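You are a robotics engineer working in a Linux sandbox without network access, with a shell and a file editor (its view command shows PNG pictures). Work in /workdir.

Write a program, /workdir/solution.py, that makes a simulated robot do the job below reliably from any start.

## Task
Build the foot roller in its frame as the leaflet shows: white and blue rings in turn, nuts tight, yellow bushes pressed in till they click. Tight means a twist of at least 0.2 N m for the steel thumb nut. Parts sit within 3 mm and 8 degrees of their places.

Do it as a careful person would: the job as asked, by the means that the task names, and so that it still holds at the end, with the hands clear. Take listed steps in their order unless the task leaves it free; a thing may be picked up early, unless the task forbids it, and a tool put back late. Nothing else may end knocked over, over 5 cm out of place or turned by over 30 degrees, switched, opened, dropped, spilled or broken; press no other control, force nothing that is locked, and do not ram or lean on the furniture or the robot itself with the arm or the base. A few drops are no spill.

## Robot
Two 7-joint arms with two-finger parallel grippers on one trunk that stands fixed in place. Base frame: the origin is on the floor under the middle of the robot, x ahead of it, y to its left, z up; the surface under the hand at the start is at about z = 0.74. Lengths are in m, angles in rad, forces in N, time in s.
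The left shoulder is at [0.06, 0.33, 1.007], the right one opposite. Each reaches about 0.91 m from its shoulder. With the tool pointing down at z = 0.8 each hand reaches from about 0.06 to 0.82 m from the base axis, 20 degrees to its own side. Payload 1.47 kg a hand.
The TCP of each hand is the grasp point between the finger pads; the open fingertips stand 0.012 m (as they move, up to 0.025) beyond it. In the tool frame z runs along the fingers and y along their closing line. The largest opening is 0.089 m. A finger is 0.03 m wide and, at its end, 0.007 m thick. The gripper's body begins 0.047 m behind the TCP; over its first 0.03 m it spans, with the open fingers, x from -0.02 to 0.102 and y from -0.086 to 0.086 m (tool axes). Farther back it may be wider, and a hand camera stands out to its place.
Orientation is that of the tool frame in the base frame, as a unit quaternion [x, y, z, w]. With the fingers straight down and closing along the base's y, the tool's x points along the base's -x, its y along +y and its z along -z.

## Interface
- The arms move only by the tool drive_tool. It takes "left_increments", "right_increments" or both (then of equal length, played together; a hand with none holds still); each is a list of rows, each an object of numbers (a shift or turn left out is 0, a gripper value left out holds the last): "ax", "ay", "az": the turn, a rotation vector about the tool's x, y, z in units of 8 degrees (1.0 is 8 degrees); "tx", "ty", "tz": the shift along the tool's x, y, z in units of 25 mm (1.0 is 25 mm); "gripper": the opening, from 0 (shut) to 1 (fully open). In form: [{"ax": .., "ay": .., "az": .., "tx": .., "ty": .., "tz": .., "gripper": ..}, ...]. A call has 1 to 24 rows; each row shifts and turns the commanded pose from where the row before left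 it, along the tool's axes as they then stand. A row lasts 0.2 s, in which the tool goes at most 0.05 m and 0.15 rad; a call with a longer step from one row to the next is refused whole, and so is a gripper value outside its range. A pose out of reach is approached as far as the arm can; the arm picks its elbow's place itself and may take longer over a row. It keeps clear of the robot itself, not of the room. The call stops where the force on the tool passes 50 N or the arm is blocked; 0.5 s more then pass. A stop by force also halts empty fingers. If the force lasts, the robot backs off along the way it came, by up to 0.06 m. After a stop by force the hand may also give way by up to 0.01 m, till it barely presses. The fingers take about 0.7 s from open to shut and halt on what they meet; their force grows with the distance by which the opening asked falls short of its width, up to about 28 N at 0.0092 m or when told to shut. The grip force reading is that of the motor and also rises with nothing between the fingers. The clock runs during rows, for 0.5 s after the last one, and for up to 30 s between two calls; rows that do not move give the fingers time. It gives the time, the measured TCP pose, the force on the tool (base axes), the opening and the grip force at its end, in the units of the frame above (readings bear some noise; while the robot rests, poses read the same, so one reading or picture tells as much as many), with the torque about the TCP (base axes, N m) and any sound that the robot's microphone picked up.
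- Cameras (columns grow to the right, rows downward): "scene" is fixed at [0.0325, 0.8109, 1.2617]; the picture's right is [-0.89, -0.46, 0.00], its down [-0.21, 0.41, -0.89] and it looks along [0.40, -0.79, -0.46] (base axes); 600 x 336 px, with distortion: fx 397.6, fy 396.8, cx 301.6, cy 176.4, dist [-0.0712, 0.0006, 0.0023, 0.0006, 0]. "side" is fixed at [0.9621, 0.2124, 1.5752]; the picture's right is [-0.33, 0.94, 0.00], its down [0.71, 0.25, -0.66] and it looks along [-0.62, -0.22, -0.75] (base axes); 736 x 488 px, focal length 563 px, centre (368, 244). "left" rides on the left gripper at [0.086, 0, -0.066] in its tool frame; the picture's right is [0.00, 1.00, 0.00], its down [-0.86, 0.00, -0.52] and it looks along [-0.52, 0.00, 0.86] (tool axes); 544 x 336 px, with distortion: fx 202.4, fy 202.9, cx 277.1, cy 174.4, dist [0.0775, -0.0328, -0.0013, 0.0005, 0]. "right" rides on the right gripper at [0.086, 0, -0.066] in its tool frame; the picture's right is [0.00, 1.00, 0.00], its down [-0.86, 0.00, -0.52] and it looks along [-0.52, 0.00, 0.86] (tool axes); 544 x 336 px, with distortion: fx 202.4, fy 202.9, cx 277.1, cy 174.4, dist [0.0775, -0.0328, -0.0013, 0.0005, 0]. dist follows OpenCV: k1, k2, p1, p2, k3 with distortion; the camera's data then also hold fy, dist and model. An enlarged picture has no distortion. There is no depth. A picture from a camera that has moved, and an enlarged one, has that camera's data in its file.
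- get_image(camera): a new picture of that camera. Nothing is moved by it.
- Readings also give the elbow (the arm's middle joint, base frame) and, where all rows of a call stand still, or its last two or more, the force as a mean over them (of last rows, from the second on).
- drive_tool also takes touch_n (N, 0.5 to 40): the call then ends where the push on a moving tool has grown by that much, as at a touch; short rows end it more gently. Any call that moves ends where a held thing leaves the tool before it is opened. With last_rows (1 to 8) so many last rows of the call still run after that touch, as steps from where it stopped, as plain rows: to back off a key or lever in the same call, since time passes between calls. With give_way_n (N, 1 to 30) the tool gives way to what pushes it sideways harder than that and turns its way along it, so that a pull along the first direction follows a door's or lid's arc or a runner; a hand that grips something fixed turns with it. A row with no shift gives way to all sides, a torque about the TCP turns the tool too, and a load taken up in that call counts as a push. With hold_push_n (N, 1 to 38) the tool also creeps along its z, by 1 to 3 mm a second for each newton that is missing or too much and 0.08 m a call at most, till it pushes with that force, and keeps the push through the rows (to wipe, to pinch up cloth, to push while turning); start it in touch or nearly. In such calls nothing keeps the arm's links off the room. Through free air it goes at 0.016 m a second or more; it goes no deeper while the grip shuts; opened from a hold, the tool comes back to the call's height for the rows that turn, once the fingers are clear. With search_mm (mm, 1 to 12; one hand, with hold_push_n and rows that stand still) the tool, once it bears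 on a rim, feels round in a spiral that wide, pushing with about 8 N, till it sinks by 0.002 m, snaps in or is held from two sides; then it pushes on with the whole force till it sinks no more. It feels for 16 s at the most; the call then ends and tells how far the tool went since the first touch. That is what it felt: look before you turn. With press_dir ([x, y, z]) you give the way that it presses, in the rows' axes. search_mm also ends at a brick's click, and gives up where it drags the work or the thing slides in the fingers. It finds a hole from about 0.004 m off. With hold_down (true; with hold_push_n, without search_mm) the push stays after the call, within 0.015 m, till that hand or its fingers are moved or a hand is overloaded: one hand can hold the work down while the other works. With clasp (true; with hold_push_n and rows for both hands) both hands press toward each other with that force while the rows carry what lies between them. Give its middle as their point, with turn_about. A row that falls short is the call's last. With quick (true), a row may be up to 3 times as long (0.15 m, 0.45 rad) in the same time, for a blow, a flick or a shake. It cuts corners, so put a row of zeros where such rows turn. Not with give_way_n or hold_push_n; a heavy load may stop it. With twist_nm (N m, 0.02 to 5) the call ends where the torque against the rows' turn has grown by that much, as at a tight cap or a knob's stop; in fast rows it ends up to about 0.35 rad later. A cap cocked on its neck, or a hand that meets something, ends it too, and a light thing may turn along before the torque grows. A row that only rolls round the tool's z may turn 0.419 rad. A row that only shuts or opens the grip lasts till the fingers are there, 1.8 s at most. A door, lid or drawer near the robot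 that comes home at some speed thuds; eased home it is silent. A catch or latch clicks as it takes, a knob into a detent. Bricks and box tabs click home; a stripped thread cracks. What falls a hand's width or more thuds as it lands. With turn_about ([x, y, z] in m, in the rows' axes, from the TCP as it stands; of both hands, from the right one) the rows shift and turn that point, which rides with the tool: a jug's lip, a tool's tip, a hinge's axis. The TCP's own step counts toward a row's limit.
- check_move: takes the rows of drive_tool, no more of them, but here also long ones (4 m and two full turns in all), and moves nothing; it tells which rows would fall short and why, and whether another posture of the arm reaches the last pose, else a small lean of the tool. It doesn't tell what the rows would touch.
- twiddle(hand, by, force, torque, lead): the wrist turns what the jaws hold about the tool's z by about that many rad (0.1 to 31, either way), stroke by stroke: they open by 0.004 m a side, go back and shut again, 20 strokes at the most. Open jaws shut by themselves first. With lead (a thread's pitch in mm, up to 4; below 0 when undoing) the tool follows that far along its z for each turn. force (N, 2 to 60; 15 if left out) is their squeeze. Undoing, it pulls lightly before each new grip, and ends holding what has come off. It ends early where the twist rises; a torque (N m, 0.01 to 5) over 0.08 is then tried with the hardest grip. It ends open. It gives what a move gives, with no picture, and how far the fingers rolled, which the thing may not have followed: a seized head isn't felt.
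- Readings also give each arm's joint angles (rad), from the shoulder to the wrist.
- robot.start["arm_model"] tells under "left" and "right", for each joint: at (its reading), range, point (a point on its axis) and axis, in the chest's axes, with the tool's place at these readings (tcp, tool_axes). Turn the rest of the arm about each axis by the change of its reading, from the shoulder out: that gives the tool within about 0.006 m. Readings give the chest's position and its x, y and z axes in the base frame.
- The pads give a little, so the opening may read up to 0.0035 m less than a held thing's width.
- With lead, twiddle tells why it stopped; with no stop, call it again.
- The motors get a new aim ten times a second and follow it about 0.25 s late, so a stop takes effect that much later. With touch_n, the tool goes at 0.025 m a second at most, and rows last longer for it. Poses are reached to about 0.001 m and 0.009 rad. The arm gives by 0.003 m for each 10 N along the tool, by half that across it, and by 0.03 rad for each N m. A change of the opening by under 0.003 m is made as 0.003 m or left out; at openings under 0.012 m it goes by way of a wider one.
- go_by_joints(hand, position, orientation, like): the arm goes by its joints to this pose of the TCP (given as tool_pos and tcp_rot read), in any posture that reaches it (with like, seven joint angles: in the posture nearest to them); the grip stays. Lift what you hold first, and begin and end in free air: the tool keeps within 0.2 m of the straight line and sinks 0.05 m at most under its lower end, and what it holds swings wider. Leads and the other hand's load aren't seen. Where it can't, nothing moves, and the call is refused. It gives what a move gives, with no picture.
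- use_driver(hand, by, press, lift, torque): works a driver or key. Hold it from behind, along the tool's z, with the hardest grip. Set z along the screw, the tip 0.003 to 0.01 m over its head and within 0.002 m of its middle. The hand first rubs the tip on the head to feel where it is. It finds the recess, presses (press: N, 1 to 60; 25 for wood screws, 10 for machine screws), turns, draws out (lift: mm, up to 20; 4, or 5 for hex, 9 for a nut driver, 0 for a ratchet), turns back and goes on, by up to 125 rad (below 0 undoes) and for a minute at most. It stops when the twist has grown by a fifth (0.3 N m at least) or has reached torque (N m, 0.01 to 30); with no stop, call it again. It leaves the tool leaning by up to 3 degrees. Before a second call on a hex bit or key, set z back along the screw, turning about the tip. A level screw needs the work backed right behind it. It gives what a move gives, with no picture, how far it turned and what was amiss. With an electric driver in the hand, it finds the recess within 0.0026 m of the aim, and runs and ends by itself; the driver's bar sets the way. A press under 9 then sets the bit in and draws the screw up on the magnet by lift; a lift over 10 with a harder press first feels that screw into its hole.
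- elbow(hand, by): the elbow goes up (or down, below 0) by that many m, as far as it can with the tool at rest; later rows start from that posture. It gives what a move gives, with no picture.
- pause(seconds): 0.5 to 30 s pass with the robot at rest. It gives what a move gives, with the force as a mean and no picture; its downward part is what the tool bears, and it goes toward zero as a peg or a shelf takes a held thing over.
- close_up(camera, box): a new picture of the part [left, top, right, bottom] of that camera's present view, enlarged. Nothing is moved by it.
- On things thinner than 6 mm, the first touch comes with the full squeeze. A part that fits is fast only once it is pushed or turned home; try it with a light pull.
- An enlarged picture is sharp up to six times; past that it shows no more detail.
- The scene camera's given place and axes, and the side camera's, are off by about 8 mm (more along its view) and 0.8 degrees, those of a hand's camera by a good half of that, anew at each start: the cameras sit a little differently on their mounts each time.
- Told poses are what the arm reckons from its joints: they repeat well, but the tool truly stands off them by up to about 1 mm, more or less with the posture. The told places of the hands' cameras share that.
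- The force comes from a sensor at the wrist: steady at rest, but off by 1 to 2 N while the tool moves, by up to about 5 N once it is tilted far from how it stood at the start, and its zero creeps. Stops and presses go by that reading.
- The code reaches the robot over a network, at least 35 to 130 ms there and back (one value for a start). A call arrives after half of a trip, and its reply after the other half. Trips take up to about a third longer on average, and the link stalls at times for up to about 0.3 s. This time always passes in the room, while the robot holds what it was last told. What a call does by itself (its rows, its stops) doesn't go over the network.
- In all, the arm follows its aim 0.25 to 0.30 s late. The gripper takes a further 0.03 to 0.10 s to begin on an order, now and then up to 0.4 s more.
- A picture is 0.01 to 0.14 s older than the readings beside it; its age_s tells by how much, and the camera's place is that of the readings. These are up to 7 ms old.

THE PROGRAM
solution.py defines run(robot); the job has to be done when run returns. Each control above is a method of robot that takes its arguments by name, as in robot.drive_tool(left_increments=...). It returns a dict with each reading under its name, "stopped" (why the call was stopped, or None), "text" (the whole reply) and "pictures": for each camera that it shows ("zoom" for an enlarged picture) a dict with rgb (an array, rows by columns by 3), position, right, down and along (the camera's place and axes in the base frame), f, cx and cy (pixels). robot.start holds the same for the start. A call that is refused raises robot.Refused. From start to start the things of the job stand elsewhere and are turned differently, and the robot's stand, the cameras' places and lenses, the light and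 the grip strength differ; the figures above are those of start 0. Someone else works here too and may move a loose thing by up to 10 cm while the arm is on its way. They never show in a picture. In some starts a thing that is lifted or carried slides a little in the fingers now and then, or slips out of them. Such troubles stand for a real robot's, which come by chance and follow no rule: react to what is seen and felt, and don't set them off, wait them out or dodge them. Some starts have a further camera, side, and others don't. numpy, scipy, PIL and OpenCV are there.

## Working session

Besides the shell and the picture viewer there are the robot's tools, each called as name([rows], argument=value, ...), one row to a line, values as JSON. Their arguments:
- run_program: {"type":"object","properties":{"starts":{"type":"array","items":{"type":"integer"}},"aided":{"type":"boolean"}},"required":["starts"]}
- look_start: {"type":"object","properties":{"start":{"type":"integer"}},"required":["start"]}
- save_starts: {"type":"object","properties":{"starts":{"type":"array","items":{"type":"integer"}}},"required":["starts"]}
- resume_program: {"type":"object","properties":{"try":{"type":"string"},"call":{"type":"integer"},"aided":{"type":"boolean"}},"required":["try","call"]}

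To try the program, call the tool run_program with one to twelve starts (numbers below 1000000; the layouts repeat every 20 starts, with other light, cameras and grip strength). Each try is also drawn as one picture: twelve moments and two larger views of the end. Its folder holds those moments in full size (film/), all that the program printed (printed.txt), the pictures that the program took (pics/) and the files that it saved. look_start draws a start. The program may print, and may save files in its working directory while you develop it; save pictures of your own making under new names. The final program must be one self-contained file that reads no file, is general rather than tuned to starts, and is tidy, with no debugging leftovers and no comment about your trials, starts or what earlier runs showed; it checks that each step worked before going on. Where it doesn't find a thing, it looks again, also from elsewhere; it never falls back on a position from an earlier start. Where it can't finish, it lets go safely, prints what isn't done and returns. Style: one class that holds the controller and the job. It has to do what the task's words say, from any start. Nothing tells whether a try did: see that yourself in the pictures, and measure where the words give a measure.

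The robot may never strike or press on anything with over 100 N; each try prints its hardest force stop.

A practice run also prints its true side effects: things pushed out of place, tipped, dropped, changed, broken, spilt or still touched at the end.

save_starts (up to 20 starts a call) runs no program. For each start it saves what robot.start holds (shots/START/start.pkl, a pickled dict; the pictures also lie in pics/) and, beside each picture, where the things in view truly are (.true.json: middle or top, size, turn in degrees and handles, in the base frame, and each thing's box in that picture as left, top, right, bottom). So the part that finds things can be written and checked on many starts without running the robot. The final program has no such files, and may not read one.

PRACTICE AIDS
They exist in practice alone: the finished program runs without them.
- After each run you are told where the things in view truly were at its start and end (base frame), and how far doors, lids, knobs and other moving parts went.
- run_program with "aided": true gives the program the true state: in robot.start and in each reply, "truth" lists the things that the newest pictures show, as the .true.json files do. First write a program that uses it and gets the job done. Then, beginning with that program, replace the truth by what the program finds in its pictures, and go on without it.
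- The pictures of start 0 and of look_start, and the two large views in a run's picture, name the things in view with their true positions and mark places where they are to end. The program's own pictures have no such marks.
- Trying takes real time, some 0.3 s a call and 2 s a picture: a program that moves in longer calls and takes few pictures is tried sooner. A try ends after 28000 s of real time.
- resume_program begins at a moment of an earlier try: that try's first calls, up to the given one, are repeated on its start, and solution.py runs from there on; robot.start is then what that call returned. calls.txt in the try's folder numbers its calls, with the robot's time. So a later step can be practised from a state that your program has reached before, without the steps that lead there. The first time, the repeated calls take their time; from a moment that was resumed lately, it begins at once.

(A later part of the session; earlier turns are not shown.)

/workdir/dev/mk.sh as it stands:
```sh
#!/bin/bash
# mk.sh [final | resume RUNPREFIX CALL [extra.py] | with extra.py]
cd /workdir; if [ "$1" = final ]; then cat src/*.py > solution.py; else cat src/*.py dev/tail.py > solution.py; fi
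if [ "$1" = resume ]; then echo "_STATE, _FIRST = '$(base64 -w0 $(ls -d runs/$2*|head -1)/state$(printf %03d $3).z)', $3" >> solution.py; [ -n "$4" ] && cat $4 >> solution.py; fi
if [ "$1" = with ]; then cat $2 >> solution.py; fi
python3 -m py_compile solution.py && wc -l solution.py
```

```bash
cd /workdir; cat src/50_handle.py src/55_rescue.py src/57_plate.py
```

```text
    # ------------------------------------------------------------------ taking and putting down

    def forget(self, place):
        self.things = [thing for thing in self.things if distance(thing.pose, place) >= 22 * MM]

    def search_bench(self, turn):
        for hand in sorted(SIDE, key=lambda hand: hand != self.hand):
            self.use(hand)
            self.survey(SURVEY + ((0.15, 0.25), (-0.15, 0.2)), turn)

    def locate(self, kind, near):
        """Finds a loose part of this kind, the nearest to a pose first, and measures it from close by."""
        for turn in (None, 0.0, 0.9, -0.9):
            if turn is not None:
                self.search_bench(turn)
            false, clutter = [], self.depth_in_clutter()

            def nearest(place):
                return min((thing for thing in self.things
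                            if thing.kind is kind and not clutter[self.cell(thing.pose[:3, 3])]
                            and all(distance(thing.pose, other) > 20 * MM for other in false)),
                           key=lambda thing: distance(thing.pose, place), default=None)

            while (known := nearest(near)) is not None:
                self.use_near(known.pose[:3, 3])
                self.look_from_over(known.pose[:3, 3])
                thing = nearest(known.pose)
                if thing is None or distance(thing.pose, known.pose) > 40 * MM:
                    continue
                spin = {PLATE.name: 8 * DEG, BUSH.name: 0}.get(kind.name, kind.period / 2)
                seen = self.sight(kind.outline, thing.pose, (8 * MM, 8 * MM, 0, 0, 0, spin), (0, 0, 1.5 * MM, 0, 0, 0))
                if seen.share > 0.5:
                    thing.pose, thing.score = seen.pose, 2.0
                    return thing
                false.append(thing.pose)
                self.forget(thing.pose)
        self.things = [thing for thing in self.things if thing.kind is not kind]
        self.note_astray(near)
        raise RuntimeError(f"no {kind.name} lies flat on the bench")

    def pinch(self, kind, least, most):
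        """Shuts the fingers; opens them again if what they meet is not as wide as expected."""
        before = self.reading("finger_gap")
        self.grip(0)
        if not least < self.reading("finger_gap") < most:
            self.grip(before)
            raise RuntimeError(f"the fingers did not close on the {kind.name}")

    def close_on(self, kind, place, lean=0.0):
        """Looks once more from just above a part and grips it."""
        grip = self.grip_pose(kind, lean)
        self.travel(shifted(place @ grip, (kind.height - kind.hold + 22 * MM) * UP), kind.width + SPARE_GAP, rest=2)
        spin = 0 if kind in (BUSH, SHAFT) else 3 * DEG
        seen = self.sight(kind.outline, place, (4 * MM, 4 * MM, 0, 0, 0, spin), (0, 0, 1.5 * MM, 0, 0, 0))
        if seen.share < 0.45:
            raise RuntimeError(f"the {kind.name} is no longer where it was")
        target = shifted(seen.pose @ grip, (place[2, 3] - seen.pose[2, 3]) * UP)
        self.move(shifted(target, (kind.height - kind.hold + 6 * MM) * UP), rest=0)
        self.note_astray(seen.pose)
        if self.feel(target, 6):
            raise RuntimeError(f"the fingers met something at the {kind.name}")
        self.pinch(kind, kind.width - 4 * MM, kind.width + 4 * MM)
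        self.note_grip(kind, grip, seen.pose)

    def take(self, thing, plan):
        self.use(plan.hand)
        self.failed.append(plan)
        self.close_on(thing.kind, plan.place, plan.lean)
        self.failed.clear()
        self.forget(thing.pose)
        self.move(shifted(self.aim, 35 * MM * UP), speed=0.08)

    def check_held(self):
        """Measures how the part lies in the fingers now: as it was, slid along them, or slid and tipped."""
        kind = self.held.kind
        if abs(self.reading("finger_gap") - kind.width) > 6 * MM:
            self.lose_hold()
        spin, slide = (0 if kind in (BUSH, SHAFT) else 0.05), (45 if kind is SHAFT else 14) * MM
        roll = 0.06 if kind is WHITE else 0.01
        view = self.zoom(kind.outline, self.tool() @ self.held.pose, 9 * MM)
        best = None
        for slack, tip in (((2 * MM, MM, 2 * MM, 0, 0, 0), 0.01), ((3 * MM, MM, slide, 0, 0, 0), 0.02),
                           ((10 * MM, MM, slide, 0, 0.2, 0), 0.05)):
            seen = self.fit([view], kind.outline, view.tool @ self.held.pose, slack, (0, 0, 0, roll, tip, spin), MM)
            if best is None or seen.share > best.share + 0.05:
                best = seen
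            if best.share > 0.68:
                break
        if best.share < 0.5:
            raise RuntimeError(f"the {kind.name} does not lie in the fingers as it should")
        self.held.pose = np.linalg.inv(view.tool) @ best.pose

    def let_go(self, lift=0.06, height=TRAVEL_Z):
        """Opens the fingers a little and lifts the hand off the part."""
        self.grip(self.held.kind.width + SPARE_GAP)
        self.note_astray(self.tool())
        self.move(self.raised(shifted(self.tool(), lift * UP), height), rest=2)

    def bring(self, target):
        """Carries the part low over the bench as near to a high pose as there is bare mat, then up and over."""
        points = self.obstacles()
        spots, clear = self.bare_spots(points)
        to_go = np.hypot(*(spots - target[:3, 3])[:, :2].T)
        costs = to_go + 0.2 * np.linalg.norm(spots - self.aim[:3, 3], axis=1) - 1.5 * np.minimum(clear, 0.03)
        for spot in [spots[index] for index in np.argsort(costs) if to_go[index] < distance(self.aim, target)][:60]:
            low = shifted(target, np.array([*spot[:2], self.aim[2, 3]]) - target[:3, 3])
            if self.held.kind is not SHAFT and self.way_is_free(low, points):
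                self.move(low, rest=0)
                break
        self.travel(target, rest=2)

    def leave_at(self, place):
        """Brings the held part over a pose on the bench, lowers it till it bears and lets go."""
        target = place @ np.linalg.inv(self.held.pose)
        over = shifted(target, 35 * MM * UP)
        if self.way_is_free(over, self.obstacles()):
            self.move(over)
        else:
            self.travel(over)
        self.feel(shifted(target, -3 * MM * UP), 3)
        self.let_go()

    def put_down(self, hand):
        """Puts a shaft back into its stand, and any other part on the mat where a hand can take it."""
        kind = self.held.kind
        place = self.held.source if kind is SHAFT else self.free_place(hand)
        self.leave_at(place)
        self.things.append(SimpleNamespace(kind=kind, pose=place, score=0.8))
        return place

    def fetch(self, kind, place):
        """Gets a part into a hand that can bring it to its place in the frame, by way of the mat if need be."""
        near, seat = self.frame, self.frame @ place
        if kind is SHAFT:
            self.use("left" if place[1, 3] > 0 else "right")
        for _ in range(3):
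            thing = self.locate_shaft(seat) if kind is SHAFT else self.locate(kind, near)
            plan = self.plan_grip(thing, seat)
            if plan is not None:
                self.take(thing, plan)
                if plan.direct:
                    self.held.chances = 1
                    return
                hands = [hand for hand in (self.hand, OTHER[self.hand]) if self.seat_turn(hand, kind, seat) is not None]
                near = self.put_down((hands or [self.hand])[0])
            elif kind is PLATE:
                near = self.settle_plate(thing.pose)
            elif kind is not SHAFT:
                near = self.stand_up(kind, thing.pose @ pose(-kind.waist * UP))
        raise RuntimeError(f"the {kind.name} could not be gripped upright")

    def locate_shaft(self, seat):
        """Measures the shaft in the stand that is nearest to a seat."""
        for thing in sorted((thing for thing in self.things if thing.kind is SHAFT), key=lambda thing: distance(thing.pose, seat)):
            self.travel(self.drawn_in(hand_pose((*thing.pose[:2, 3], TRAVEL_Z), SIDE[self.hand] * np.pi / 2)), FULL_GAP, rest=2)
            seen = self.sight(shaft_outline, thing.pose, (20 * MM, 20 * MM, 0, 0, 0, 0), (0, 0, MM, 0, 0, 0))
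            if seen.share > 0.5:
                thing.pose = seen.pose
                return thing
        raise RuntimeError("no shaft was found")

    # ------------------------------------------------------------------ fallen parts

    def circle_round(self, point):
        """Takes the camera to four sides of a point, on the arm nearer to it; yields a wide view from each."""
        self.use_near(point)
        rise = max(TRAVEL_Z - point[2], 0.13)
        for way in polygon(0.5 * (rise + 0.1), np.arange(4) * np.pi / 2):
            spot = point + (*way, 0)
            spot[0] = min(spot[0], max(point[0], self.frame[0, 3] + 0.12))
            yield self.look_from_over(spot, point[2] + rise, 0.45).view

    def sweep(self, near):
        """Yields wide views from four sides: of where a part fell, then of the rest of the bench."""
        for centre in (near[:3, 3], *(self.frame[:3, 3] + (0, y, 0) for y in (0.25, -0.25, 0))):
            yield list(self.circle_round(np.array([*centre[:2], TABLE_Z])))

    def open_bench(self):
        """The cells of the map that belong to the mat or to what lies on it."""
        bench = cv2.morphologyEx(self.mat.astype(np.uint8), cv2.MORPH_CLOSE, np.ones((51, 51), np.uint8)) > 0
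        return self.share_in(bench & (self.depth_in_clutter() == 0), 8 * MM) > 0.99

    def votes(self, kind, views, level=TABLE_Z + 12 * MM):
        """For each cell, the share of the views that show a kind's colour there."""
        charts = [self.chart(view, level) for view in views]
        return sum(getattr(chart, kind.colour) for chart in charts) / sum(chart.seen for chart in charts).clip(2)

    def suspects(self, kind, views, known, near):
        """Spots where the views show a kind's colour that no known thing accounts for, the likeliest first."""
        on_bench, found = self.open_bench(), []
        for thing in known:
            on_bench &= np.linalg.norm(MAP[..., :2] - thing.pose[:2, 3], axis=2) > thing.kind.half[1] + 3 * MM
        on_frame = np.all(np.abs(carry(np.linalg.inv(self.frame), MAP)[..., :2]) < PLATE.half[::-1] + 5 * MM, 2)
        for level, area in ((TABLE_Z + 12 * MM, on_bench), (self.frame[2, 3] + PLATE_TOP + 10 * MM, on_frame)):
            scores = cv2.GaussianBlur(self.share_in(self.votes(kind, views, level) * area, 11 * MM), (0, 0), 2)
            for row, col in np.argwhere((scores > 0.2) & (scores == maximum_filter(scores, 15))):
                spot = (MAP_X[row], MAP_Y[col], level)
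                found.append((distance(pose(spot), near) + 0.3 * self.on_fixture(spot) - scores[row, col], spot))
        return [np.array(spot) for _, spot in sorted(found) if not self.in_line_with_spindle(spot)]

    def clearance(self, kind, waist):
        """How far the lowest point of a part in any pose stands over the bench."""
        underside = kind.solid(carry(np.linalg.inv(waist), waist[:3, 3] - UP))
        return carry(waist, underside[:, :3])[:, 2].min() - self.frame[2, 3] + FRAME_Z

    def examine(self, kind, spot):
        """Measures from four sides how a part lies near a spot; gives the pose of its waist, or None."""
        guess = pose(spot + 3 * MM * UP)
        views = [self.zoom(kind.solid, guess, 25 * MM) for _ in self.circle_round(spot)]
        places = self.search(views, kind.solid, guess, (15 * MM, 15 * MM, 12 * MM, np.pi, np.pi, 0), 3 * MM)
        by_tilt = {round(tilt_of(place) / 0.8): place for place in places[::-1] if self.clearance(kind, place) > -5 * MM}
        fits = [self.fit(views, kind.solid, place, (3 * MM, 3 * MM, 3 * MM, 0.2, 0.2, 0), step=1.2 * MM, fine=MM)
                for place in by_tilt.values()]
        fits = [seen for seen in fits if self.clearance(kind, seen.pose) > -3.5 * MM]
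        best = max(fits, key=lambda seen: seen.share, default=None)
        if best is None or best.share < (0.38 if kind in RINGS else 0.45) or self.in_line_with_spindle(best.pose[:3, 3]):
            return None
        return best.pose @ pose(turn=(np.pi * (kind in RINGS and best.pose[2, 2] < 0), 0, 0))

    def find_fallen(self, kind, near, known):
        """Looks for a part that is not among the known things: round where it fell, then over the whole bench."""
        tried = []
        for views in self.sweep(near):
            for spot in self.suspects(kind, views, known, near)[:5]:
                if all(np.linalg.norm(spot - other) > 15 * MM for other in tried):
                    tried.append(spot)
                    if (waist := self.examine(kind, spot)) is not None:
                        return waist
        self.astray = None
        raise RuntimeError(f"the fallen {kind.name} was not found")

    def plan_righting(self, kind, waist):
        """Chooses a grip on a part in any pose, and the lean with which the hand can then stand it up.

        Where there is no room for a grip across the part's rim, it takes any grip that moves it into the open.
        """
        axis, middle = waist[:3, 2], waist[:3, 3]
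        contact = middle + axis * kind.waist * np.linspace(-1, 1, 7)[:, None]
        points = np.vstack([self.obstacles(), column(pose(middle), (0.1, 0.11), self.frame[2, 3] - FRAME_Z)])
        points, options = points[np.linalg.norm(points - middle, axis=1) < 0.3], []
        for yaw, lean in product(np.arctan2(axis[1], axis[0]) + np.arange(24) * 15 * DEG, (-0.5, -0.25, 0, 0.25, 0.45, 0.85)):
            centred, askew = hand_pose(middle, yaw, lean), abs(axis[:2] @ polygon(1, yaw + np.pi / 2))
            width = 2 * kind.half[1] * np.sqrt(1 - askew ** 2) + kind.height * askew
            turn = np.arctan2(axis @ centred[:3, 0], -axis @ centred[:3, 2])
            turn = wrap(turn - 0.3, np.pi) + 0.3 if kind in RINGS else turn
            righted = np.clip(turn, -0.5, 1.0) if askew < 0.3 else 0.0
            effort = (6 * abs(turn - righted) + askew if askew < 0.3 else 25 - 3 * askew) + 0.3 * abs(lean) + 2 * (lean > 0.5)
            effort += 10 * self.failures(self.hand, centred @ pose(-fingertip(width) * UP))
            for aside, bite in product(np.arange(-12, 13, 4) * MM, np.array([-3, -1, 1, 3, 5, 7]) * MM):
                offset = pose((aside, 0, bite - fingertip(width)))
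                target, grip = centred @ offset, hand_pose((0, 0, 0), 0, righted) @ offset
                x, _, z = carry(np.linalg.inv(target), contact).T
                cover = np.minimum(15 * MM - np.abs(x), fingertip(width) - z).clip(0, 5 * MM).mean()
                if cover > 1.5 * MM and self.reaches(self.hand, target):
                    room = self.room(target, width + SPARE_GAP, points)
                    corners = carry(grip, [(x, 0, fingertip(width)) for x in (-15 * MM, 15 * MM)])
                    fall = max(kind.waist - kind.height - corners[:, 2].min(), 0)
                    if room > 1.5 * MM:
                        options.append(SimpleNamespace(cost=effort + (fall / 10 - min(room, 5 * MM) / 3 - cover / 2) / MM,
                                                       hand=self.hand, lean=lean, target=target, width=width, grip=shifted(grip, (fall - kind.waist) * UP)))
        return min(options, key=lambda option: option.cost, default=None)

    def rescue(self, kind):
        """Finds the part that has gone astray and sees to it that it lies flat on the open mat."""
        for _ in range(6):
            waist = self.find_fallen(kind, self.astray.pose, self.astray.others)
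            if tilt_of(waist) < 13 * DEG and self.clearance(kind, waist) < 3 * MM and not self.on_fixture(waist[:3, 3], kind.half[1]):
                place = upright((*waist[:2, 3], self.frame[2, 3] - FRAME_Z + kind.height))
                self.forget(place)
                self.things.append(SimpleNamespace(kind=kind, pose=place, score=2.0))
                self.astray = None
                return
            self.stand_up(kind, waist)
        raise RuntimeError(f"the {kind.name} does not stay upright")

    def stand_up(self, kind, waist):
        """Takes a fallen part and puts it on the mat as nearly upright as one grip allows."""
        self.forget(waist)
        plan = self.plan_righting(kind, waist)
        if plan is None:
            self.use(OTHER[self.hand])
            plan = self.plan_righting(kind, waist)
        if plan is None:
            raise RuntimeError(f"there is no room to grip the {kind.name}")
        self.pick_up(kind, plan)
        return self.put_down(self.hand)

    def pick_up(self, kind, plan):
        """Feels down to a fallen part, as deeply as what it lies on allows, grips it and lifts it."""
        self.use(plan.hand)
        self.failed.append(plan)
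        self.travel(self.raised(plan.target), plan.width + SPARE_GAP)
        if self.feel(plan.target, 5):
            if self.tool()[2, 3] > plan.target[2, 3] + 12 * MM:
                raise RuntimeError(f"the hand met something over the {kind.name}")
            self.move(shifted(self.tool(), 2 * MM * UP))
        self.pinch(kind, min(kind.height, plan.width) - 8 * MM, plan.width + 5 * MM)
        self.note_grip(kind, plan.grip, None)
        self.failed.clear()
        self.move(shifted(self.aim, 35 * MM * UP), speed=0.08)
        self.untwist()

    # ------------------------------------------------------------------ a fallen plate

    def find_fallen_plate(self, near):
        """The pose of the plate's upper face, whichever that is, or of one face if it stands on its long edge."""
        for views in self.sweep(near):
            patches = label((self.votes(PLATE, views) > 0.6) & self.open_bench() & ~self.on_fixture(MAP))[0]
            sizes = np.bincount(patches.ravel())
            for patch in [MAP[patches == index] for index in np.argsort(-sizes)[1:3] if sizes[index] > 200]:
                way = np.linalg.svd(patch - patch.mean(0), full_matrices=False)[2][0]
                spot = upright(patch.mean(0) + (TABLE_Z + 5 * MM) * UP, np.arctan2(way[1], way[0]))
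                close = [self.zoom(slab_outline, spot @ tipped_plate(), 30 * MM) for _ in self.circle_round(spot[:3, 3])]
                fits = [self.fit(close, slab_outline, spot @ tipped_plate(roll), slack, step=3.5 * MM, fine=MM)
                        for roll, slack in ((0, (30 * MM, 12 * MM, 12 * MM, 0.35, 0.2, 0.1)),
                                            (np.pi / 2, (30 * MM, 10 * MM, 12 * MM, 0.2, 0.1, 0.1)))]
                best = max(fits, key=lambda seen: seen.share)
                if best.share > 0.45:
                    return best.pose
        self.astray = None
        raise RuntimeError("the fallen top plate was not found")

    def open_place(self, tipped):
        """A pose in which to leave the held plate, tipped so, on the open mat and lengthwise to the arm."""
        points, home = self.obstacles(), self.shoulder(self.hand) + (0.46, 0, 0)
        spots, clear = self.bare_spots(points)
        for spot in spots[np.argsort(np.linalg.norm(spots - home, axis=1) - 4 * np.minimum(clear, 0.06))]:
            ground = upright(spot - PLATE.height * UP, self.bearing(self.hand, spot) + np.pi)
            for place in (ground @ tipped, ground @ upright((0, 0, 0), np.pi) @ tipped):
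                targets = (place @ np.linalg.inv(self.held.pose), ground @ plate_grip(FLIP_ALONG, FLIP_LEAN))
                if all(self.reaches(self.hand, target) and self.room(target, FULL_GAP, points) > 8 * MM
                       for target in targets):
                    return place
        raise RuntimeError("there is no free place for the top plate")

    def settle_plate(self, face, upside_down=False):
        """Moves the plate into the open. Where it has to come onto another side, it is let down past its balance."""
        self.things = [thing for thing in self.things if thing.kind is not PLATE]
        on_edge, points, options = tilt_of(face) > 45 * DEG, self.obstacles(), []
        from_plate, width = np.linalg.inv(tipped_plate(on_edge * np.pi / 2)), PLATE.height if on_edge else PLATE.width
        for hand, turn, along, lean in product(SIDE, (0, np.pi), np.linspace(-1, 1, 9) * FLIP_ALONG,
                                               (0, 0.3, -0.3, 0.6, 0.85, FLIP_LEAN)):
            grip = plate_grip(along, lean, on_edge)
            target = face @ from_plate @ upright((0, 0, 0), turn) @ grip
            room = self.room(target, width + SPARE_GAP, points) if self.reaches(hand, target) else -1
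            flips = upside_down and (along, lean) == (FLIP_ALONG, FLIP_LEAN)
            cost = (abs(along) / 0.03 + 3 * abs(lean) - min(room, 6 * MM) / MM + (hand != self.hand)
                    + 10 * self.failures(hand, target) - 20 * flips)
            if room > -2 * MM:
                options.append(SimpleNamespace(cost=cost, hand=hand, lean=lean, target=target, width=width,
                                               grip=from_plate @ grip, flips=flips))
        if not options:
            raise RuntimeError("there is no room to grip the top plate")
        plan = min(options, key=lambda option: option.cost)
        self.pick_up(PLATE, plan)
        self.move(self.raised(self.aim))
        tipped = shifted(tipped_plate(0, -105 * DEG), (67 * MM, 0, 0)) if plan.flips else tipped_plate(on_edge * 65 * DEG)
        place = self.open_place(tipped)
        self.leave_at(place)
        return place

    def rescue_plate(self):
        """Finds the plate that has gone astray and sees to it that it lies flat on the mat with its label up."""
        for _ in range(6):
            face = self.find_fallen_plate(self.astray.pose)
            flat = tilt_of(face) < 3 * DEG and face[2, 3] < self.frame[2, 3] - FRAME_Z + PLATE.height + 2 * MM
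            if flat and any(thing.kind is PLATE and distance(thing.pose, face) < 20 * MM for thing in self.things):
                self.astray = None
                return
            self.settle_plate(face, upside_down=flat)
        raise RuntimeError("the top plate does not stay flat with its label up")
```

```bash
cd /workdir; cat src/60_job.py; cat dev/tail.py; cat dev/st.py; ls runs/031* runs/032*; tail -5 runs/032_start0/printed.txt
```

```text
    # ------------------------------------------------------------------ putting parts in

    def height_over(self, seat):
        """How far the held part stands over its seat."""
        return (self.tool() @ self.held.pose)[2, 3] - seat[2, 3]

    def tool_for(self, seat, height=0.0):
        """The tool's pose that holds the part at a height over its seat."""
        return shifted(seat, height * UP) @ np.linalg.inv(self.held.pose)

    def entry(self, kind, seat):
        """The height over its seat at which a part stands just clear of what it goes onto."""
        if kind is SHAFT:
            return 60 * MM
        return self.frame[2, 3] + STUD_TOP + 5 * MM + kind.height - seat[2, 3]

    def line_up(self, seat):
        """Brings the held part over its seat, allowing for how it lies in the fingers."""
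        height = self.entry(self.held.kind, seat)
        self.bring(self.tool_for(seat, height))
        for _ in range(3):
            self.check_held()
            miss = np.linalg.inv(self.aim) @ self.tool_for(seat, height)
            self.move(self.tool_for(seat, height), rest=2)
            if np.linalg.norm(miss[:3, 3]) < 4 * MM and np.linalg.norm(turn_of(miss)) < 2 * DEG:
                return

    def lower(self, seat, spare):
        """Lowers the held part to within spare of its seat; on a rim it feels for the way in."""
        self.feel(self.tool_for(seat, -3 * MM), 10)
        if self.height_over(seat) > spare:
            self.play([self.aim] * 2, hold_push_n=10, search_mm=4)
        if self.height_over(seat) > spare:
            raise RuntimeError(f"the {self.held.kind.name} did not go in")

    def set_down(self, seat):
        self.lower(seat, 4 * MM)
        self.let_go()

    def thread_ring(self, seat):
        """Takes a ring down over the shaft's hexagon, turning it if it catches, as far as the palm allows."""
        kind = self.held.kind
        for turn in (0, 12, -12, 24, -24):
            turned = seat @ upright((0, 0, 0), turn * DEG)
            if turn:
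                self.move(self.tool_for(turned, self.height_over(seat) + 5 * MM))
            self.feel(self.raised(self.tool_for(turned, -2 * MM), self.frame[2, 3] + STUD_TOP + 4 * MM - PALM), 6)
            if seat[2, 3] + self.height_over(seat) - kind.height < self.frame[2, 3] + HEX_TOP - 8 * MM:
                return self.let_go()
        raise RuntimeError(f"the {kind.name} did not go onto the shaft")

    def screw_nut(self, seat):
        """Runs a nut down its stud till the twist at the wrist tells that it is tight."""
        self.lower(seat, 9 * MM)
        for _ in range(5):
            self.state = self.robot.twiddle(hand=self.hand, by=31, force=15, torque=NUT_TWIST, lead=NUT_PITCH / MM)
            self.aim, stopped = self.tool(), self.state["stopped"] or ""
            if stopped or self.height_over(seat) < -2.5 * MM:
                break
        self.let_go()
        told = re.search(r"([\d.]+) N m", stopped)
        twist = NUT_TWIST if "torque asked" in stopped else float(told[1]) if told else 0.0
        if twist < LEAST_TWIST:
            raise RuntimeError(f"the thumb nut did not come tight: {stopped or 'it turns freely'}")

    def press_bush(self, seat):
        """Sets a bush into the plate, then presses on its flange with the fingertips till it clicks."""
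        self.lower(seat, 7 * MM)
        self.let_go(20 * MM, 0)
        on_flange = seat @ hand_pose((0, 0, fingertip(PRESS_GAP)), 0)
        self.move(shifted(on_flange, 14 * MM * UP), gap=PRESS_GAP, speed=0.05, rest=3)
        self.feel(on_flange, 4)
        self.play([self.aim] * 10, hold_push_n=PRESS_FORCE)
        self.move(shifted(on_flange, 70 * MM * UP), gap=BUSH.width + SPARE_GAP, rest=2)
        if self.clicks <= sum(part.kind is BUSH for part in self.fitted):
            raise RuntimeError("the yellow bush did not click")

    def seat(self, part):
        return self.seat_turn(self.hand, part.kind, self.frame @ part.pose)

    def on_spindle(self, part):
        """The pose of a part that is seen on its seat or caught above it, or None."""
        kind = part.kind
        if self.seat(part) is None:
            self.use(OTHER[self.hand])
        seat = self.seat(part)
        over = self.raised(shifted(seat @ self.grip_pose(kind), 60 * MM * UP))
        if distance(over, self.aim) > 5 * MM or not -15 * MM < self.aim[2, 3] - over[2, 3] < 30 * MM:
            self.travel(over, kind.width + SPARE_GAP, rest=2)
        if kind is SHAFT:
            foot = shifted(seat, -COLLAR_FOOT * UP)
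            seen = self.sight(standing_shaft_outline, foot, (MM, MM, MM, 0.04, 0.04, 0), step=0.5 * MM)
            return seat if seen.share > 0.55 else None
        spin = 0 if kind is BUSH else 2 * DEG if kind is PLATE else kind.period / 2
        caught = (self.entry(kind, seat) - 5 * MM) / 2
        for height, slack in ((0, 2 * MM), (caught, caught)):
            seen = self.sight(kind.outline, shifted(seat, height * UP), (2 * MM, 2 * MM, slack, 0, 0, spin),
                              (0, 0, 0, 0.01, 0.01, 0), MM)
            if seen.share > (0.38 if kind in RINGS else 0.5):
                return seen.pose
        return None

    def sits(self, found, part):
        return found is not None and abs(found[2, 3] - (self.frame @ part.pose)[2, 3]) < 3 * MM

    def attempt(self, part):
        """Takes a part from wherever it is now to its seat, and checks that it is there."""
        kind = part.kind
        found = self.on_spindle(part) if self.astray else None
        if found is None:
            if self.astray and kind is PLATE:
                self.rescue_plate()
            elif self.astray and kind is not SHAFT:
                self.rescue(kind)
            if self.held is None:
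                self.fetch(kind, part.pose)
            self.line_up(self.seat(part))
        elif kind in (NUT, BUSH) or not self.sits(found, part):
            self.close_on(kind, found)
        if self.held is not None:
            put_in = {WHITE.name: self.thread_ring, BLUE.name: self.thread_ring,
                      NUT.name: self.screw_nut, BUSH.name: self.press_bush}.get(kind.name, self.set_down)
            put_in(self.seat(part))
            found = self.on_spindle(part)
        if not self.sits(found, part):
            raise RuntimeError(f"the {kind.name} is not on its seat")
        self.astray = None
        self.fitted.append(part)

    def back_off(self):
        """Lifts the hand clear after a mishap. An empty one looks round; a grip that keeps failing is given up."""
        self.aim = self.tool()
        if self.held:
            self.held.chances -= 1
            self.play(self.path([shifted(self.aim, 40 * MM * UP)], 0.1))
        self.untwist()
        if self.held is None:
            self.move(self.raised(self.aim))
            self.grip(FULL_GAP)
            if self.hand in self.frames:
                self.look_round()
        elif self.held.chances < 0:
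            self.put_down(self.hand)

    def persist(self, step, *arguments):
        """Does a step of the job; after a mishap it backs off and goes on from how things stand then."""
        for tries in range(1, TRIES + 1):
            try:
                if tries > 1:
                    self.back_off()
                return step(*arguments)
            except (RuntimeError, self.robot.Refused) as trouble:
                if tries == TRIES:
                    raise
                print(f"Trying again: {trouble}.")

    # ------------------------------------------------------------------ the job

    def prepare(self):
        """Finds the frame, calibrates both hands' cameras on it, and finds the parts and the shafts' stand."""
        for hand in ("right", "left"):
            if hand not in self.frames:
                self.use(hand)
                self.calibrate(self.frames["right"] if self.frames else self.find_frame())
                self.survey(SURVEY)
        if self.stand is None:
            self.search_bench(0.9)
        if self.stand is None:
            raise RuntimeError("the shafts' stand was not found")
        for end in (-1, 1):
            place = self.stand @ upright((0, end * STAND_PITCH, STORED_SHAFT_TOP), np.pi / 2)
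            self.things.append(SimpleNamespace(kind=SHAFT, pose=place, score=2.0))

    def withdraw(self):
        """Puts down what the hand still holds and takes it clear of the work."""
        if self.held:
            self.put_down(self.hand)
        self.park()

    def build(self):
        """Does the whole job, or as much of it as can be done in order, and tells what is left."""
        parts = leaflet()
        try:
            self.persist(self.prepare)
            for part in parts:
                self.persist(self.attempt, part)
        except (RuntimeError, self.robot.Refused) as trouble:
            left = ", ".join(part.kind.name for part in parts[len(self.fitted):])
            print(f"Stopped because {trouble}. Not done: {left}.")
        try:
            self.persist(self.withdraw)
        except (RuntimeError, self.robot.Refused) as trouble:
            print(f"The {self.hand} hand is not clear of the work: {trouble}.")


def run(robot):
    FootRoller(robot).build()


# ---- development logging (not part of the final program)
import pickle as _pk, traceback as _tb, os as _os
_LOG = open("log.txt", "w", buffering=1); _N = [0]
def _L(*a): print(*a, file=_LOG)
def _six(m): return np.round(np.r_[m[:3, 3] * 1000, turn_of(m) / DEG], 1).tolist()
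def _extra(st):
    return " | ".join(x for x in st["text"].split("\n") if x.strip() and not x.startswith(("left_", "right_", "chest", "time", "left joints", "right joints")))
class _Spy:
    def __init__(s, r): s._r = r; s.start = r.start; s.Refused = r.Refused; s.n = 0; s.job = None; s.truth = None
    def __getattr__(s, name):
        def call(**k):
            st = getattr(s._r, name)(**k); s.n += 1
            if name == "get_image" and st.get("truth"): s.truth = st["truth"]
            if name not in ("get_image", "close_up", "check_move"):
                h = s.job.hand; ex = _extra(st)
                opts = {a: b for a, b in k.items() if "incr" not in a}
                rows = k.get(h + "_increments", [])
                _L(f"  #{s.n} {name[:5]} {h[0]} t{st['time']:.0f} r{len(rows)} {opts or ''} p{np.round(np.array(st[h + '_tool_pos']) * 1000, 1).tolist()} F{np.round(st[h + '_ft_force'], 1).tolist()} M{np.round(st[h + '_moment'], 2).tolist()} g{st[h + '_finger_gap'] * 1000:.1f} q{np.round(st[h + '_joint angles'], 1).tolist()} {ex}")
            return st
        return call
def _wrap(name, after=None):
    f = getattr(FootRoller, name)
    def g(self, *a, **k):
        if after is None: _L(name.upper(), [getattr(x, "name", x) for x in a if not isinstance(x, np.ndarray)], "call", self.robot.n)
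        try: r = f(self, *a, **k)
        except RuntimeError as e:
            raise
        if after: after(self, r, *a, **k)
        return r
    setattr(FootRoller, name, g)
def _pack(view):
    v = dict(vars(view)); v["rgb"] = cv2.imencode(".jpg", view.rgb, [cv2.IMWRITE_JPEG_QUALITY, 97])[1]; return v
def _fit(self, r, views, outline, guess, *a, **k):
    _N[0] += 1
    v = _pack(views[0]); oname = outline.__name__ if outline.__name__ != "outline" else [n for n, x in _KINDS.items() if x.solid is outline][0] + "_outline"
    import sys; who = [sys._getframe(i).f_code.co_name for i in (2, 3, 4)]; who = [w for w in who if w not in ("sight", "g", "<genexpr>", "<listcomp>")][0]
    _pk.dump(dict(view=v, views=[_pack(x) for x in views[1:]], truth=getattr(self.robot, "truth", None), outline=oname, guess=guess, args=a, kw=k, pose=r.pose, share=r.share, who=who), open(f"fit{_N[0]:03d}.pkl", "wb"))
    _L(f" fit{_N[0]} {who} {oname[:-8].replace(" ", "_")} {r.share:.2f} d{_six(np.linalg.inv(guess) @ r.pose)} at{np.round(r.pose[:3, 3] * 1000, 1).tolist()}" + (f" tilt{tilt_of(r.pose) / DEG:.0f} {[round(float(m.share), 2) for m in r.sets]} {_near(self, r.pose)}" if len(views) > 1 else ""))
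def _near(job, p):
    t = [x for x in getattr(job.robot, "truth", None) or [] if np.linalg.norm(np.array(x["centre"]) - p[:3, 3]) < 0.03]
    return [(x["name"][:6], x["centre"], x["tilt"]) for x in t]
def _susp(self, r, kind, views, known, near):
    _N[0] += 1
    _pk.dump(dict(views=[_pack(v) for v in views], kind=kind.name, known=[(t.kind.name, t.pose) for t in known], near=near, hand=self.hand, state=_dump(self), truth=getattr(self.robot, "truth", None)), open(f"sus{_N[0]:03d}.pkl", "wb"))
    _L(f" suspects{_N[0]}", [np.round(x * 1000).astype(int).tolist() for x in r[:6]], "near", np.round(near[:2, 3] * 1000).tolist())
_wrap("suspects", _susp)
_wrap("examine", lambda self, r, kind, spot: _L(" examined", kind.name, np.round(spot * 1000).tolist(), r is not None and (round(tilt_of(r) / DEG), _six(r)[:3], round(self.clearance(kind, r) * 1000, 1), _near(self, r))))
_wrap("plan_righting", lambda self, r, *a: _L(" righting", self.hand, r and (round(r.cost, 2), _six(r.target)[:3], f"yaw{yaw_of(r.target) / DEG:.0f} lean{np.arcsin(r.target[2, 0]):.2f} put{np.arcsin(r.grip[2, 0]):.2f}")))
_wrap("fit", _fit)
_wrap("open_place", lambda self, r, *a: _L(" open_place", self.hand, _six(r), "tool", _six(r @ np.linalg.inv(self.held.pose))))
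_pu = FootRoller.pick_up
def _pu2(self, kind, plan):
    _L(" pick_up", plan.hand, round(plan.cost, 1), _six(plan.target)[:3], f"yaw{yaw_of(plan.target) / DEG:.0f} lean{plan.lean} flips {getattr(plan, 'flips', None)}"); return _pu(self, kind, plan)
FootRoller.pick_up = _pu2
_wrap("plan_grip", lambda self, r, *a: _L(r and f" plan {r.hand} yaw{yaw_of(r.place) / DEG:.0f} lean{r.lean} room{r.room * 1000:.0f} direct {r.direct}"))
_wrap("calibrate", lambda self, r, *a: _L(" cal", self.hand, _six(self.mount_error[self.hand]), _six(self.frame)))
_wrap("look_round", lambda self, r: _L(" things", " ".join(f"{t.kind.name[:2]}{t.score * 100:.0f}({t.pose[0, 3] * 1000:.0f},{t.pose[1, 3] * 1000:.0f})" for t in self.things)))
for _n in [n for n in vars(FootRoller) if n in ("put_down", "search_bench", "rescue", "stand_up", "rescue_plate", "settle_plate")]:
    _wrap(_n, (lambda *a, **k: None) if _n in ("set_shaft", "thread_ring", "lay_plate", "screw_nut", "press_bush", "fetch", "line_up") else None)
import zlib as _z, base64 as _b64, io as _io
_KINDS = {k.name: k for k in (SHAFT, WHITE, BLUE, PLATE, NUT, BUSH)}
class _P(_pk.Pickler):
    def persistent_id(s, o):
        if isinstance(o, SimpleNamespace) and getattr(o, "name", None) in _KINDS and _KINDS[o.name] is o: return o.name
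class _U(_pk.Unpickler):
    def persistent_load(s, n): return _KINDS[n]
def _dump(job):
    d = {k: v for k, v in vars(job).items() if k not in ("robot", "state")}
    d["lens"] = {h: dict(p, rgb=np.zeros_like(p["rgb"])) for h, p in job.lens.items()}
    b = _io.BytesIO(); _P(b).dump(d); return _z.compress(b.getvalue())
def _save(job): open(f"state{job.robot.n:03d}.z", "wb").write(_dump(job))
_add = FootRoller.persist
def _add2(self, step, *a):
    if step.__name__ == "prepare" and len(self.frames) == 2: return
    if a:
        part = a[0]
        if any(p.kind is part.kind and np.allclose(p.pose, part.pose) for p in self.fitted): return
        _save(self); _L("ADD", len(self.fitted), part.kind.name, round(part.pose[1, 3] * 1000), "call", self.robot.n)
    return _add(self, step, *a)
FootRoller.persist = _add2
_rec = FootRoller.back_off
def _rec2(self, *a):
    _save(self); return _rec(self, *a)
FootRoller.back_off = _rec2
_print = print
def print(*a, **k):
    if "file" in k: return _print(*a, **k)
    _print("TROUBLE", *a, file=_LOG); _print(*a)
_STATE, _FIRST, _PRE = None, 0, None
def run(robot):
    spy = _Spy(robot)
    if _STATE:
        job = FootRoller.__new__(FootRoller); job.astray = None; job.failed = []; vars(job).update(_U(_io.BytesIO(_z.decompress(_b64.b64decode(_STATE)))).load())
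        job.robot, job.state, spy.n = spy, robot.start, _FIRST
    else: job = FootRoller(spy)
    spy.job = job
    try:
        if _PRE: _PRE(job)
        job.build()
    except Exception: _print(_tb.format_exc()[-200:]); _L(_tb.format_exc())
    _print("fitted", len(job.fitted), "calls", spy.n)
# st.py runprefix : per-run summary of troubles and unusual fits
import re,sys,glob
for d in sorted(glob.glob(f'/workdir/runs/{sys.argv[1]}*')):
    h=None; out=[]; step=''; last=''; n=0
    for l in open(d+'/log.txt',errors='ignore'):
        m=re.match(r'  #(\d+) \w+ ([lr]) t(\d+)',l)
        if m:
            h=m.group(2); n=m.group(1); t=m.group(3)
            if 'search_mm' in l: out.append(f'{step}:search#{n}')
            if 'heard' in l and 'bush' not in step: out.append(f"{step}:#{n} heard {l.split('heard: ')[1].split('|')[0].strip()}")
        if l.startswith('ADD'): w=l.split(); step=w[1]+(w[3] if w[2] in('top','thumb','yellow') else w[2])
        m=re.match(r' fit(\d+) (check_held|on_spindle|close_on) \w+ ([\d.]+) d(\[.*?\])',l)
        if m:
            v=eval(m.group(4)); s=float(m.group(3))
            if s<0.56 or max(abs(v[0]),abs(v[1]))>2 or abs(v[2])>2.4 or max(map(abs,v[3:5]))>1.6: out.append(f"{step}:f{m.group(1)} {m.group(2)[:5]} {h} {s} {m.group(4).replace(' ','')}")
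        if l.startswith('TROUBLE'): out.append(f"{step}:#{n} !{l[8:].strip()[:90]}")
        if l.startswith(('PUT_DOWN','SEARCH','RESCUE')): out.append(f"{step}:{l.split()[0].lower()}")
        if 'Error' in l: out.append(l.strip())
    print(d.split('/')[-1],'calls',n,'t',t,'|',' | '.join(out)[:int(sys.argv[2]) if len(sys.argv)>2 else 900])
runs/031_start0:
calls.txt
film
film.png
gf00.pkl
gf13.pkl
gf37.pkl
gf49.pkl
gf61.pkl
gf89.pkl
gs37.pkl
log.txt
pics
printed.txt
solution.py

runs/032_start0:
calls.txt
film
film.png
gf00.pkl
gf13.pkl
gf37.pkl
gf49.pkl
gf61.pkl
gf89.pkl
gs37.pkl
log.txt
pics
printed.txt
solution.py
```

```bash
cd /workdir; grep -H "ADD 12" runs/030_start10[0-5]/log.txt; cat dev/rs.sh; dev/mk.sh with dev/x8.py
```

```text
runs/030_start100/log.txt:ADD 12 top plate 0 call 280
runs/030_start101/log.txt:ADD 12 top plate 0 call 286
runs/030_start102/log.txt:ADD 12 top plate 0 call 256
runs/030_start103/log.txt:ADD 12 top plate 0 call 285
runs/030_start104/log.txt:ADD 12 top plate 0 call 285
runs/030_start105/log.txt:ADD 12 top plate 0 call 259
#!/bin/bash
for d in /workdir/runs/$1*; do echo "== $(basename $d)"; grep -a "^ADD\|examined\|righting\|TROUBLE\|RESCUED" $d/log.txt | sed 's/np.float64//g; s/ examined [a-z]* [a-z]* \[[^]]*\]/ex/; s/[()'"'"',]//g; s/TROUBLE/!/; s/righting/rt/; s/flange\|steel //; s/^ADD 0/\nADD/' | tr '\n' '|' | sed 's/||/\n/g' | cut -c1-${2:-900}; echo; done
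1617 solution.py
```

run_program(starts=[0,1,2,3], aided=true)

```text
start 0: the program ran to its end; ended at 1028 s after 510 calls; force stops 0; side effects: fr plate was dropped, not set down; picture: runs/033_start0/film.png
truly, at the start (base frame, m): hexagon shaft middle [0.275, -0.015, 0.815], turned -90.0 degrees; knobbed ring middle [0.488, -0.132, 0.749], turned -122.0 degrees; ribbed ring middle [0.243, -0.406, 0.749], turned -174.0 degrees; knobbed ring middle [0.508, 0.088, 0.749], turned 133.0 degrees; ribbed ring middle [0.204, -0.029, 0.749], turned -101.0 degrees; knobbed ring middle [0.531, 0.363, 0.749], turned 121.0 degrees; hexagon shaft middle [0.275, -0.085, 0.815], turned -90.0 degrees; ribbed ring middle [0.307, -0.364, 0.749], turned 50.0 degrees; knobbed ring middle [0.247, 0.103, 0.749], turned 70.0 degrees; ribbed ring middle [0.442, -0.216, 0.749], turned -68.0 degrees; knobbed ring middle [0.527, 0.181, 0.749], turned 70.0 degrees; ribbed ring middle [0.296, -0.216, 0.749], turned -44.0 degrees; side plate middle [0.356, 0.314, 0.745], turned -97.0 degrees; flanged bush middle [0.415, 0.149, 0.748], turned 54.0 degrees; steel thumb nut middle [0.525, -0.267, 0.747], turned -94.0 degrees; flanged bush middle [0.384, -0.241, 0.748], turned -35.0 degrees
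truly, at the end (base frame, m): hexagon shaft middle [0.405, -0.02, 0.823], turned -90.0 degrees; knobbed ring middle [0.405, -0.02, 0.781], turned -120.0 degrees; ribbed ring middle [0.405, -0.08, 0.853], turned -121.0 degrees; knobbed ring middle [0.405, -0.08, 0.799], turned 60.0 degrees; ribbed ring middle [0.405, -0.08, 0.817], turned -61.0 degrees; knobbed ring middle [0.405, -0.02, 0.853], turned 60.0 degrees; hexagon shaft middle [0.405, -0.08, 0.823], turned -90.0 degrees; ribbed ring middle [0.405, -0.02, 0.835], turned 58.0 degrees; knobbed ring middle [0.405, -0.02, 0.817], turned 59.0 degrees; ribbed ring middle [0.405, -0.08, 0.781], turned -60.0 degrees; knobbed ring middle [0.405, -0.08, 0.835], turned 59.0 degrees; ribbed ring middle [0.405, -0.02, 0.799], turned -62.0 degrees; side plate middle [0.405, -0.05, 0.869], turned -90.0 degrees; flanged bush middle [0.415, 0.149, 0.748], turned 54.0 degrees; steel thumb nut middle [0.525, -0.267, 0.747], turned -94.0 degrees; flanged bush middle [0.384, -0.241, 0.748], turned -35.0 degrees
Trying again: the top plate has slipped out of the fingers.
Trying again: the top plate has slipped out of the fingers.
Trying again: the top plate has slipped out of the fingers.
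Trying again: the top plate has slipped out of the fingers.
fitted 13 calls 510

start 1: the program ran to its end; ended at 1253 s after 597 calls; force stops 0; side effects: fr plate was dropped, not set down; picture: runs/033_start1/film.png
truly, at the start (base frame, m): hexagon shaft middle [0.425, -0.015, 0.815], turned -90.0 degrees; knobbed ring middle [0.581, 0.125, 0.749], turned -110.0 degrees; ribbed ring middle [0.651, -0.196, 0.749], turned -52.0 degrees; knobbed ring middle [0.483, 0.097, 0.749], turned -82.0 degrees; ribbed ring middle [0.444, -0.146, 0.749], turned 55.0 degrees; knobbed ring middle [0.771, 0.285, 0.749], turned -81.0 degrees; hexagon shaft middle [0.425, -0.085, 0.815], turned -90.0 degrees; ribbed ring middle [0.602, -0.29, 0.749], turned -154.0 degrees; knobbed ring middle [0.665, 0.041, 0.749], turned -130.0 degrees; ribbed ring middle [0.62, -0.036, 0.749], turned 81.0 degrees; knobbed ring middle [0.683, 0.281, 0.749], turned -135.0 degrees; ribbed ring middle [0.458, -0.26, 0.749], turned -21.0 degrees; side plate middle [0.399, 0.249, 0.745], turned 93.0 degrees; flanged bush middle [0.387, -0.37, 0.748], turned -115.0 degrees; steel thumb nut middle [0.536, -0.238, 0.747], turned -161.0 degrees; flanged bush middle [0.482, -0.356, 0.748], turned -21.0 degrees
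truly, at the end (base frame, m): hexagon shaft middle [0.555, -0.02, 0.823], turned -90.0 degrees; knobbed ring middle [0.555, -0.02, 0.817], turned -120.0 degrees; ribbed ring middle [0.555, -0.02, 0.799], turned 0.0 degrees; knobbed ring middle [0.555, -0.08, 0.799], turned -61.0 degrees; ribbed ring middle [0.555, -0.08, 0.781], turned 0.0 degrees; knobbed ring middle [0.555, -0.02, 0.853], turned -120.0 degrees; hexagon shaft middle [0.555, -0.08, 0.823], turned -90.0 degrees; ribbed ring middle [0.555, -0.08, 0.853], turned -121.0 degrees; knobbed ring middle [0.555, -0.02, 0.781], turned -120.0 degrees; ribbed ring middle [0.555, -0.08, 0.817], turned 179.0 degrees; knobbed ring middle [0.555, -0.08, 0.835], turned 180.0 degrees; ribbed ring middle [0.555, -0.02, 0.835], turned 0.0 degrees; side plate middle [0.555, -0.051, 0.869], turned 90.0 degrees; flanged bush middle [0.387, -0.37, 0.748], turned -115.0 degrees; steel thumb nut middle [0.536, -0.238, 0.747], turned -161.0 degrees; flanged bush middle [0.482, -0.356, 0.748], turned -21.0 degrees
Trying again: the blue ring is no longer where it was.
Trying again: the white ring has slipped out of the fingers.
Trying again: the top plate has slipped out of the fingers.
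Trying again: the top plate has slipped out of the fingers.
Trying again: the top plate has slipped out of the fingers.
Trying again: the top plate has slipped out of the fingers.
Trying again: the top plate has slipped out of the fingers.
fitted 13 calls 597

start 2: the program ran to its end; ended at 2400 s after 1049 calls; force stops 0; side effects: none; picture: runs/033_start2/film.png
truly, at the start (base frame, m): hexagon shaft middle [0.325, 0.035, 0.815], turned -90.0 degrees; knobbed ring middle [0.529, 0.19, 0.749], turned -100.0 degrees; ribbed ring middle [0.34, -0.148, 0.749], turned 154.0 degrees; knobbed ring middle [0.459, 0.275, 0.749], turned 13.0 degrees; ribbed ring middle [0.545, 0.013, 0.749], turned -158.0 degrees; knobbed ring middle [0.613, 0.288, 0.749], turned -166.0 degrees; hexagon shaft middle [0.325, -0.035, 0.815], turned -90.0 degrees; ribbed ring middle [0.542, -0.062, 0.749], turned -83.0 degrees; knobbed ring middle [0.445, 0.162, 0.749], turned 61.0 degrees; ribbed ring middle [0.459, -0.167, 0.749], turned -46.0 degrees; knobbed ring middle [0.444, 0.504, 0.749], turned 3.0 degrees; ribbed ring middle [0.3, -0.356, 0.749], turned 24.0 degrees; side plate middle [0.308, 0.298, 0.745], turned 66.0 degrees; flanged bush middle [0.272, -0.288, 0.748], turned -103.0 degrees; steel thumb nut middle [0.377, -0.083, 0.747], turned 179.0 degrees; flanged bush middle [0.591, -0.293, 0.748], turned -41.0 degrees
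truly, at the end (base frame, m): hexagon shaft middle [0.455, 0.029, 0.823], turned -90.0 degrees; knobbed ring middle [0.455, -0.03, 0.799], turned -119.0 degrees; ribbed ring middle [0.455, 0.029, 0.835], turned 179.0 degrees; knobbed ring middle [0.455, 0.029, 0.817], turned 0.0 degrees; ribbed ring middle [0.455, -0.03, 0.781], turned -179.0 degrees; knobbed ring middle [0.455, -0.03, 0.835], turned 180.0 degrees; hexagon shaft middle [0.455, -0.03, 0.823], turned -90.0 degrees; ribbed ring middle [0.455, 0.029, 0.799], turned -60.0 degrees; knobbed ring middle [0.455, 0.03, 0.781], turned 60.0 degrees; ribbed ring middle [0.455, -0.03, 0.817], turned 1.0 degrees; knobbed ring middle [0.455, 0.029, 0.853], turned -60.0 degrees; ribbed ring middle [0.455, -0.03, 0.853], turned 59.0 degrees; side plate middle [0.463, 0.049, 0.874], turned 107.0 degrees; flanged bush middle [0.272, -0.288, 0.748], turned -103.0 degrees; steel thumb nut middle [0.377, -0.083, 0.747], turned 179.0 degrees; flanged bush middle [0.591, -0.293, 0.748], turned -41.0 degrees
Trying again: the top plate has slipped out of the fingers.
Trying again: the top plate has slipped out of the fingers.
Trying again: the top plate has slipped out of the fingers.
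Trying again: the fallen top plate was not found.
Trying again: no top plate lies flat on the bench.
Trying again: the fallen top plate was not found.
Trying again: no top plate lies flat on the bench.
Trying again: the fallen top plate was not found.
Trying again: no top plate lies flat on the bench.
Trying again: the fallen top plate was not found.
Trying again: no top plate lies flat on the bench.
Stopped because the fallen top plate was not found. Not done: top plate.
fitted 12 calls 1049

start 3: the program ran to its end; ended at 1339 s after 596 calls; force stops 0; side effects: none; picture: runs/033_start3/film.png
truly, at the start (base frame, m): hexagon shaft middle [0.375, 0.135, 0.815], turned -90.0 degrees; knobbed ring middle [0.519, 0.286, 0.749], turned -94.0 degrees; ribbed ring middle [0.424, 0.155, 0.749], turned -94.0 degrees; knobbed ring middle [0.44, 0.249, 0.749], turned 54.0 degrees; ribbed ring middle [0.565, -0.049, 0.749], turned 101.0 degrees; knobbed ring middle [0.5, 0.564, 0.749], turned -35.0 degrees; hexagon shaft middle [0.375, 0.065, 0.815], turned -90.0 degrees; ribbed ring middle [0.496, -0.261, 0.749], turned -60.0 degrees; knobbed ring middle [0.369, 0.478, 0.749], turned -21.0 degrees; ribbed ring middle [0.38, -0.289, 0.749], turned 64.0 degrees; knobbed ring middle [0.61, 0.449, 0.749], turned 178.0 degrees; ribbed ring middle [0.493, -0.125, 0.749], turned -105.0 degrees; side plate middle [0.358, 0.287, 0.745], turned 93.0 degrees; flanged bush middle [0.615, -0.101, 0.748], turned -98.0 degrees; steel thumb nut middle [0.47, -0.039, 0.747], turned 105.0 degrees; flanged bush middle [0.417, -0.211, 0.748], turned -110.0 degrees
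truly, at the end (base frame, m): hexagon shaft middle [0.505, 0.13, 0.823], turned -90.0 degrees; knobbed ring middle [0.505, 0.07, 0.799], turned -120.0 degrees; ribbed ring middle [0.505, 0.07, 0.781], turned -3.0 degrees; knobbed ring middle [0.505, 0.13, 0.781], turned -120.0 degrees; ribbed ring middle [0.505, 0.13, 0.799], turned 60.0 degrees; knobbed ring middle [0.505, 0.13, 0.853], turned -120.0 degrees; hexagon shaft middle [0.505, 0.07, 0.823], turned -90.0 degrees; ribbed ring middle [0.505, 0.13, 0.835], turned -60.0 degrees; knobbed ring middle [0.505, 0.07, 0.835], turned -60.0 degrees; ribbed ring middle [0.505, 0.07, 0.853], turned 59.0 degrees; knobbed ring middle [0.505, 0.13, 0.817], turned 120.0 degrees; ribbed ring middle [0.505, 0.07, 0.817], turned -120.0 degrees; side plate middle [0.505, 0.099, 0.869], turned -90.0 degrees; flanged bush middle [0.615, -0.101, 0.748], turned -98.0 degrees; steel thumb nut middle [0.47, -0.039, 0.747], turned 105.0 degrees; flanged bush middle [0.417, -0.211, 0.748], turned -110.0 degrees
Trying again: the white ring is no longer where it was.
Trying again: the top plate has slipped out of the fingers.
Trying again: the top plate has slipped out of the fingers.
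Trying again: the top plate has slipped out of the fingers.
Trying again: the top plate has slipped out of the fingers.
fitted 13 calls 596
```

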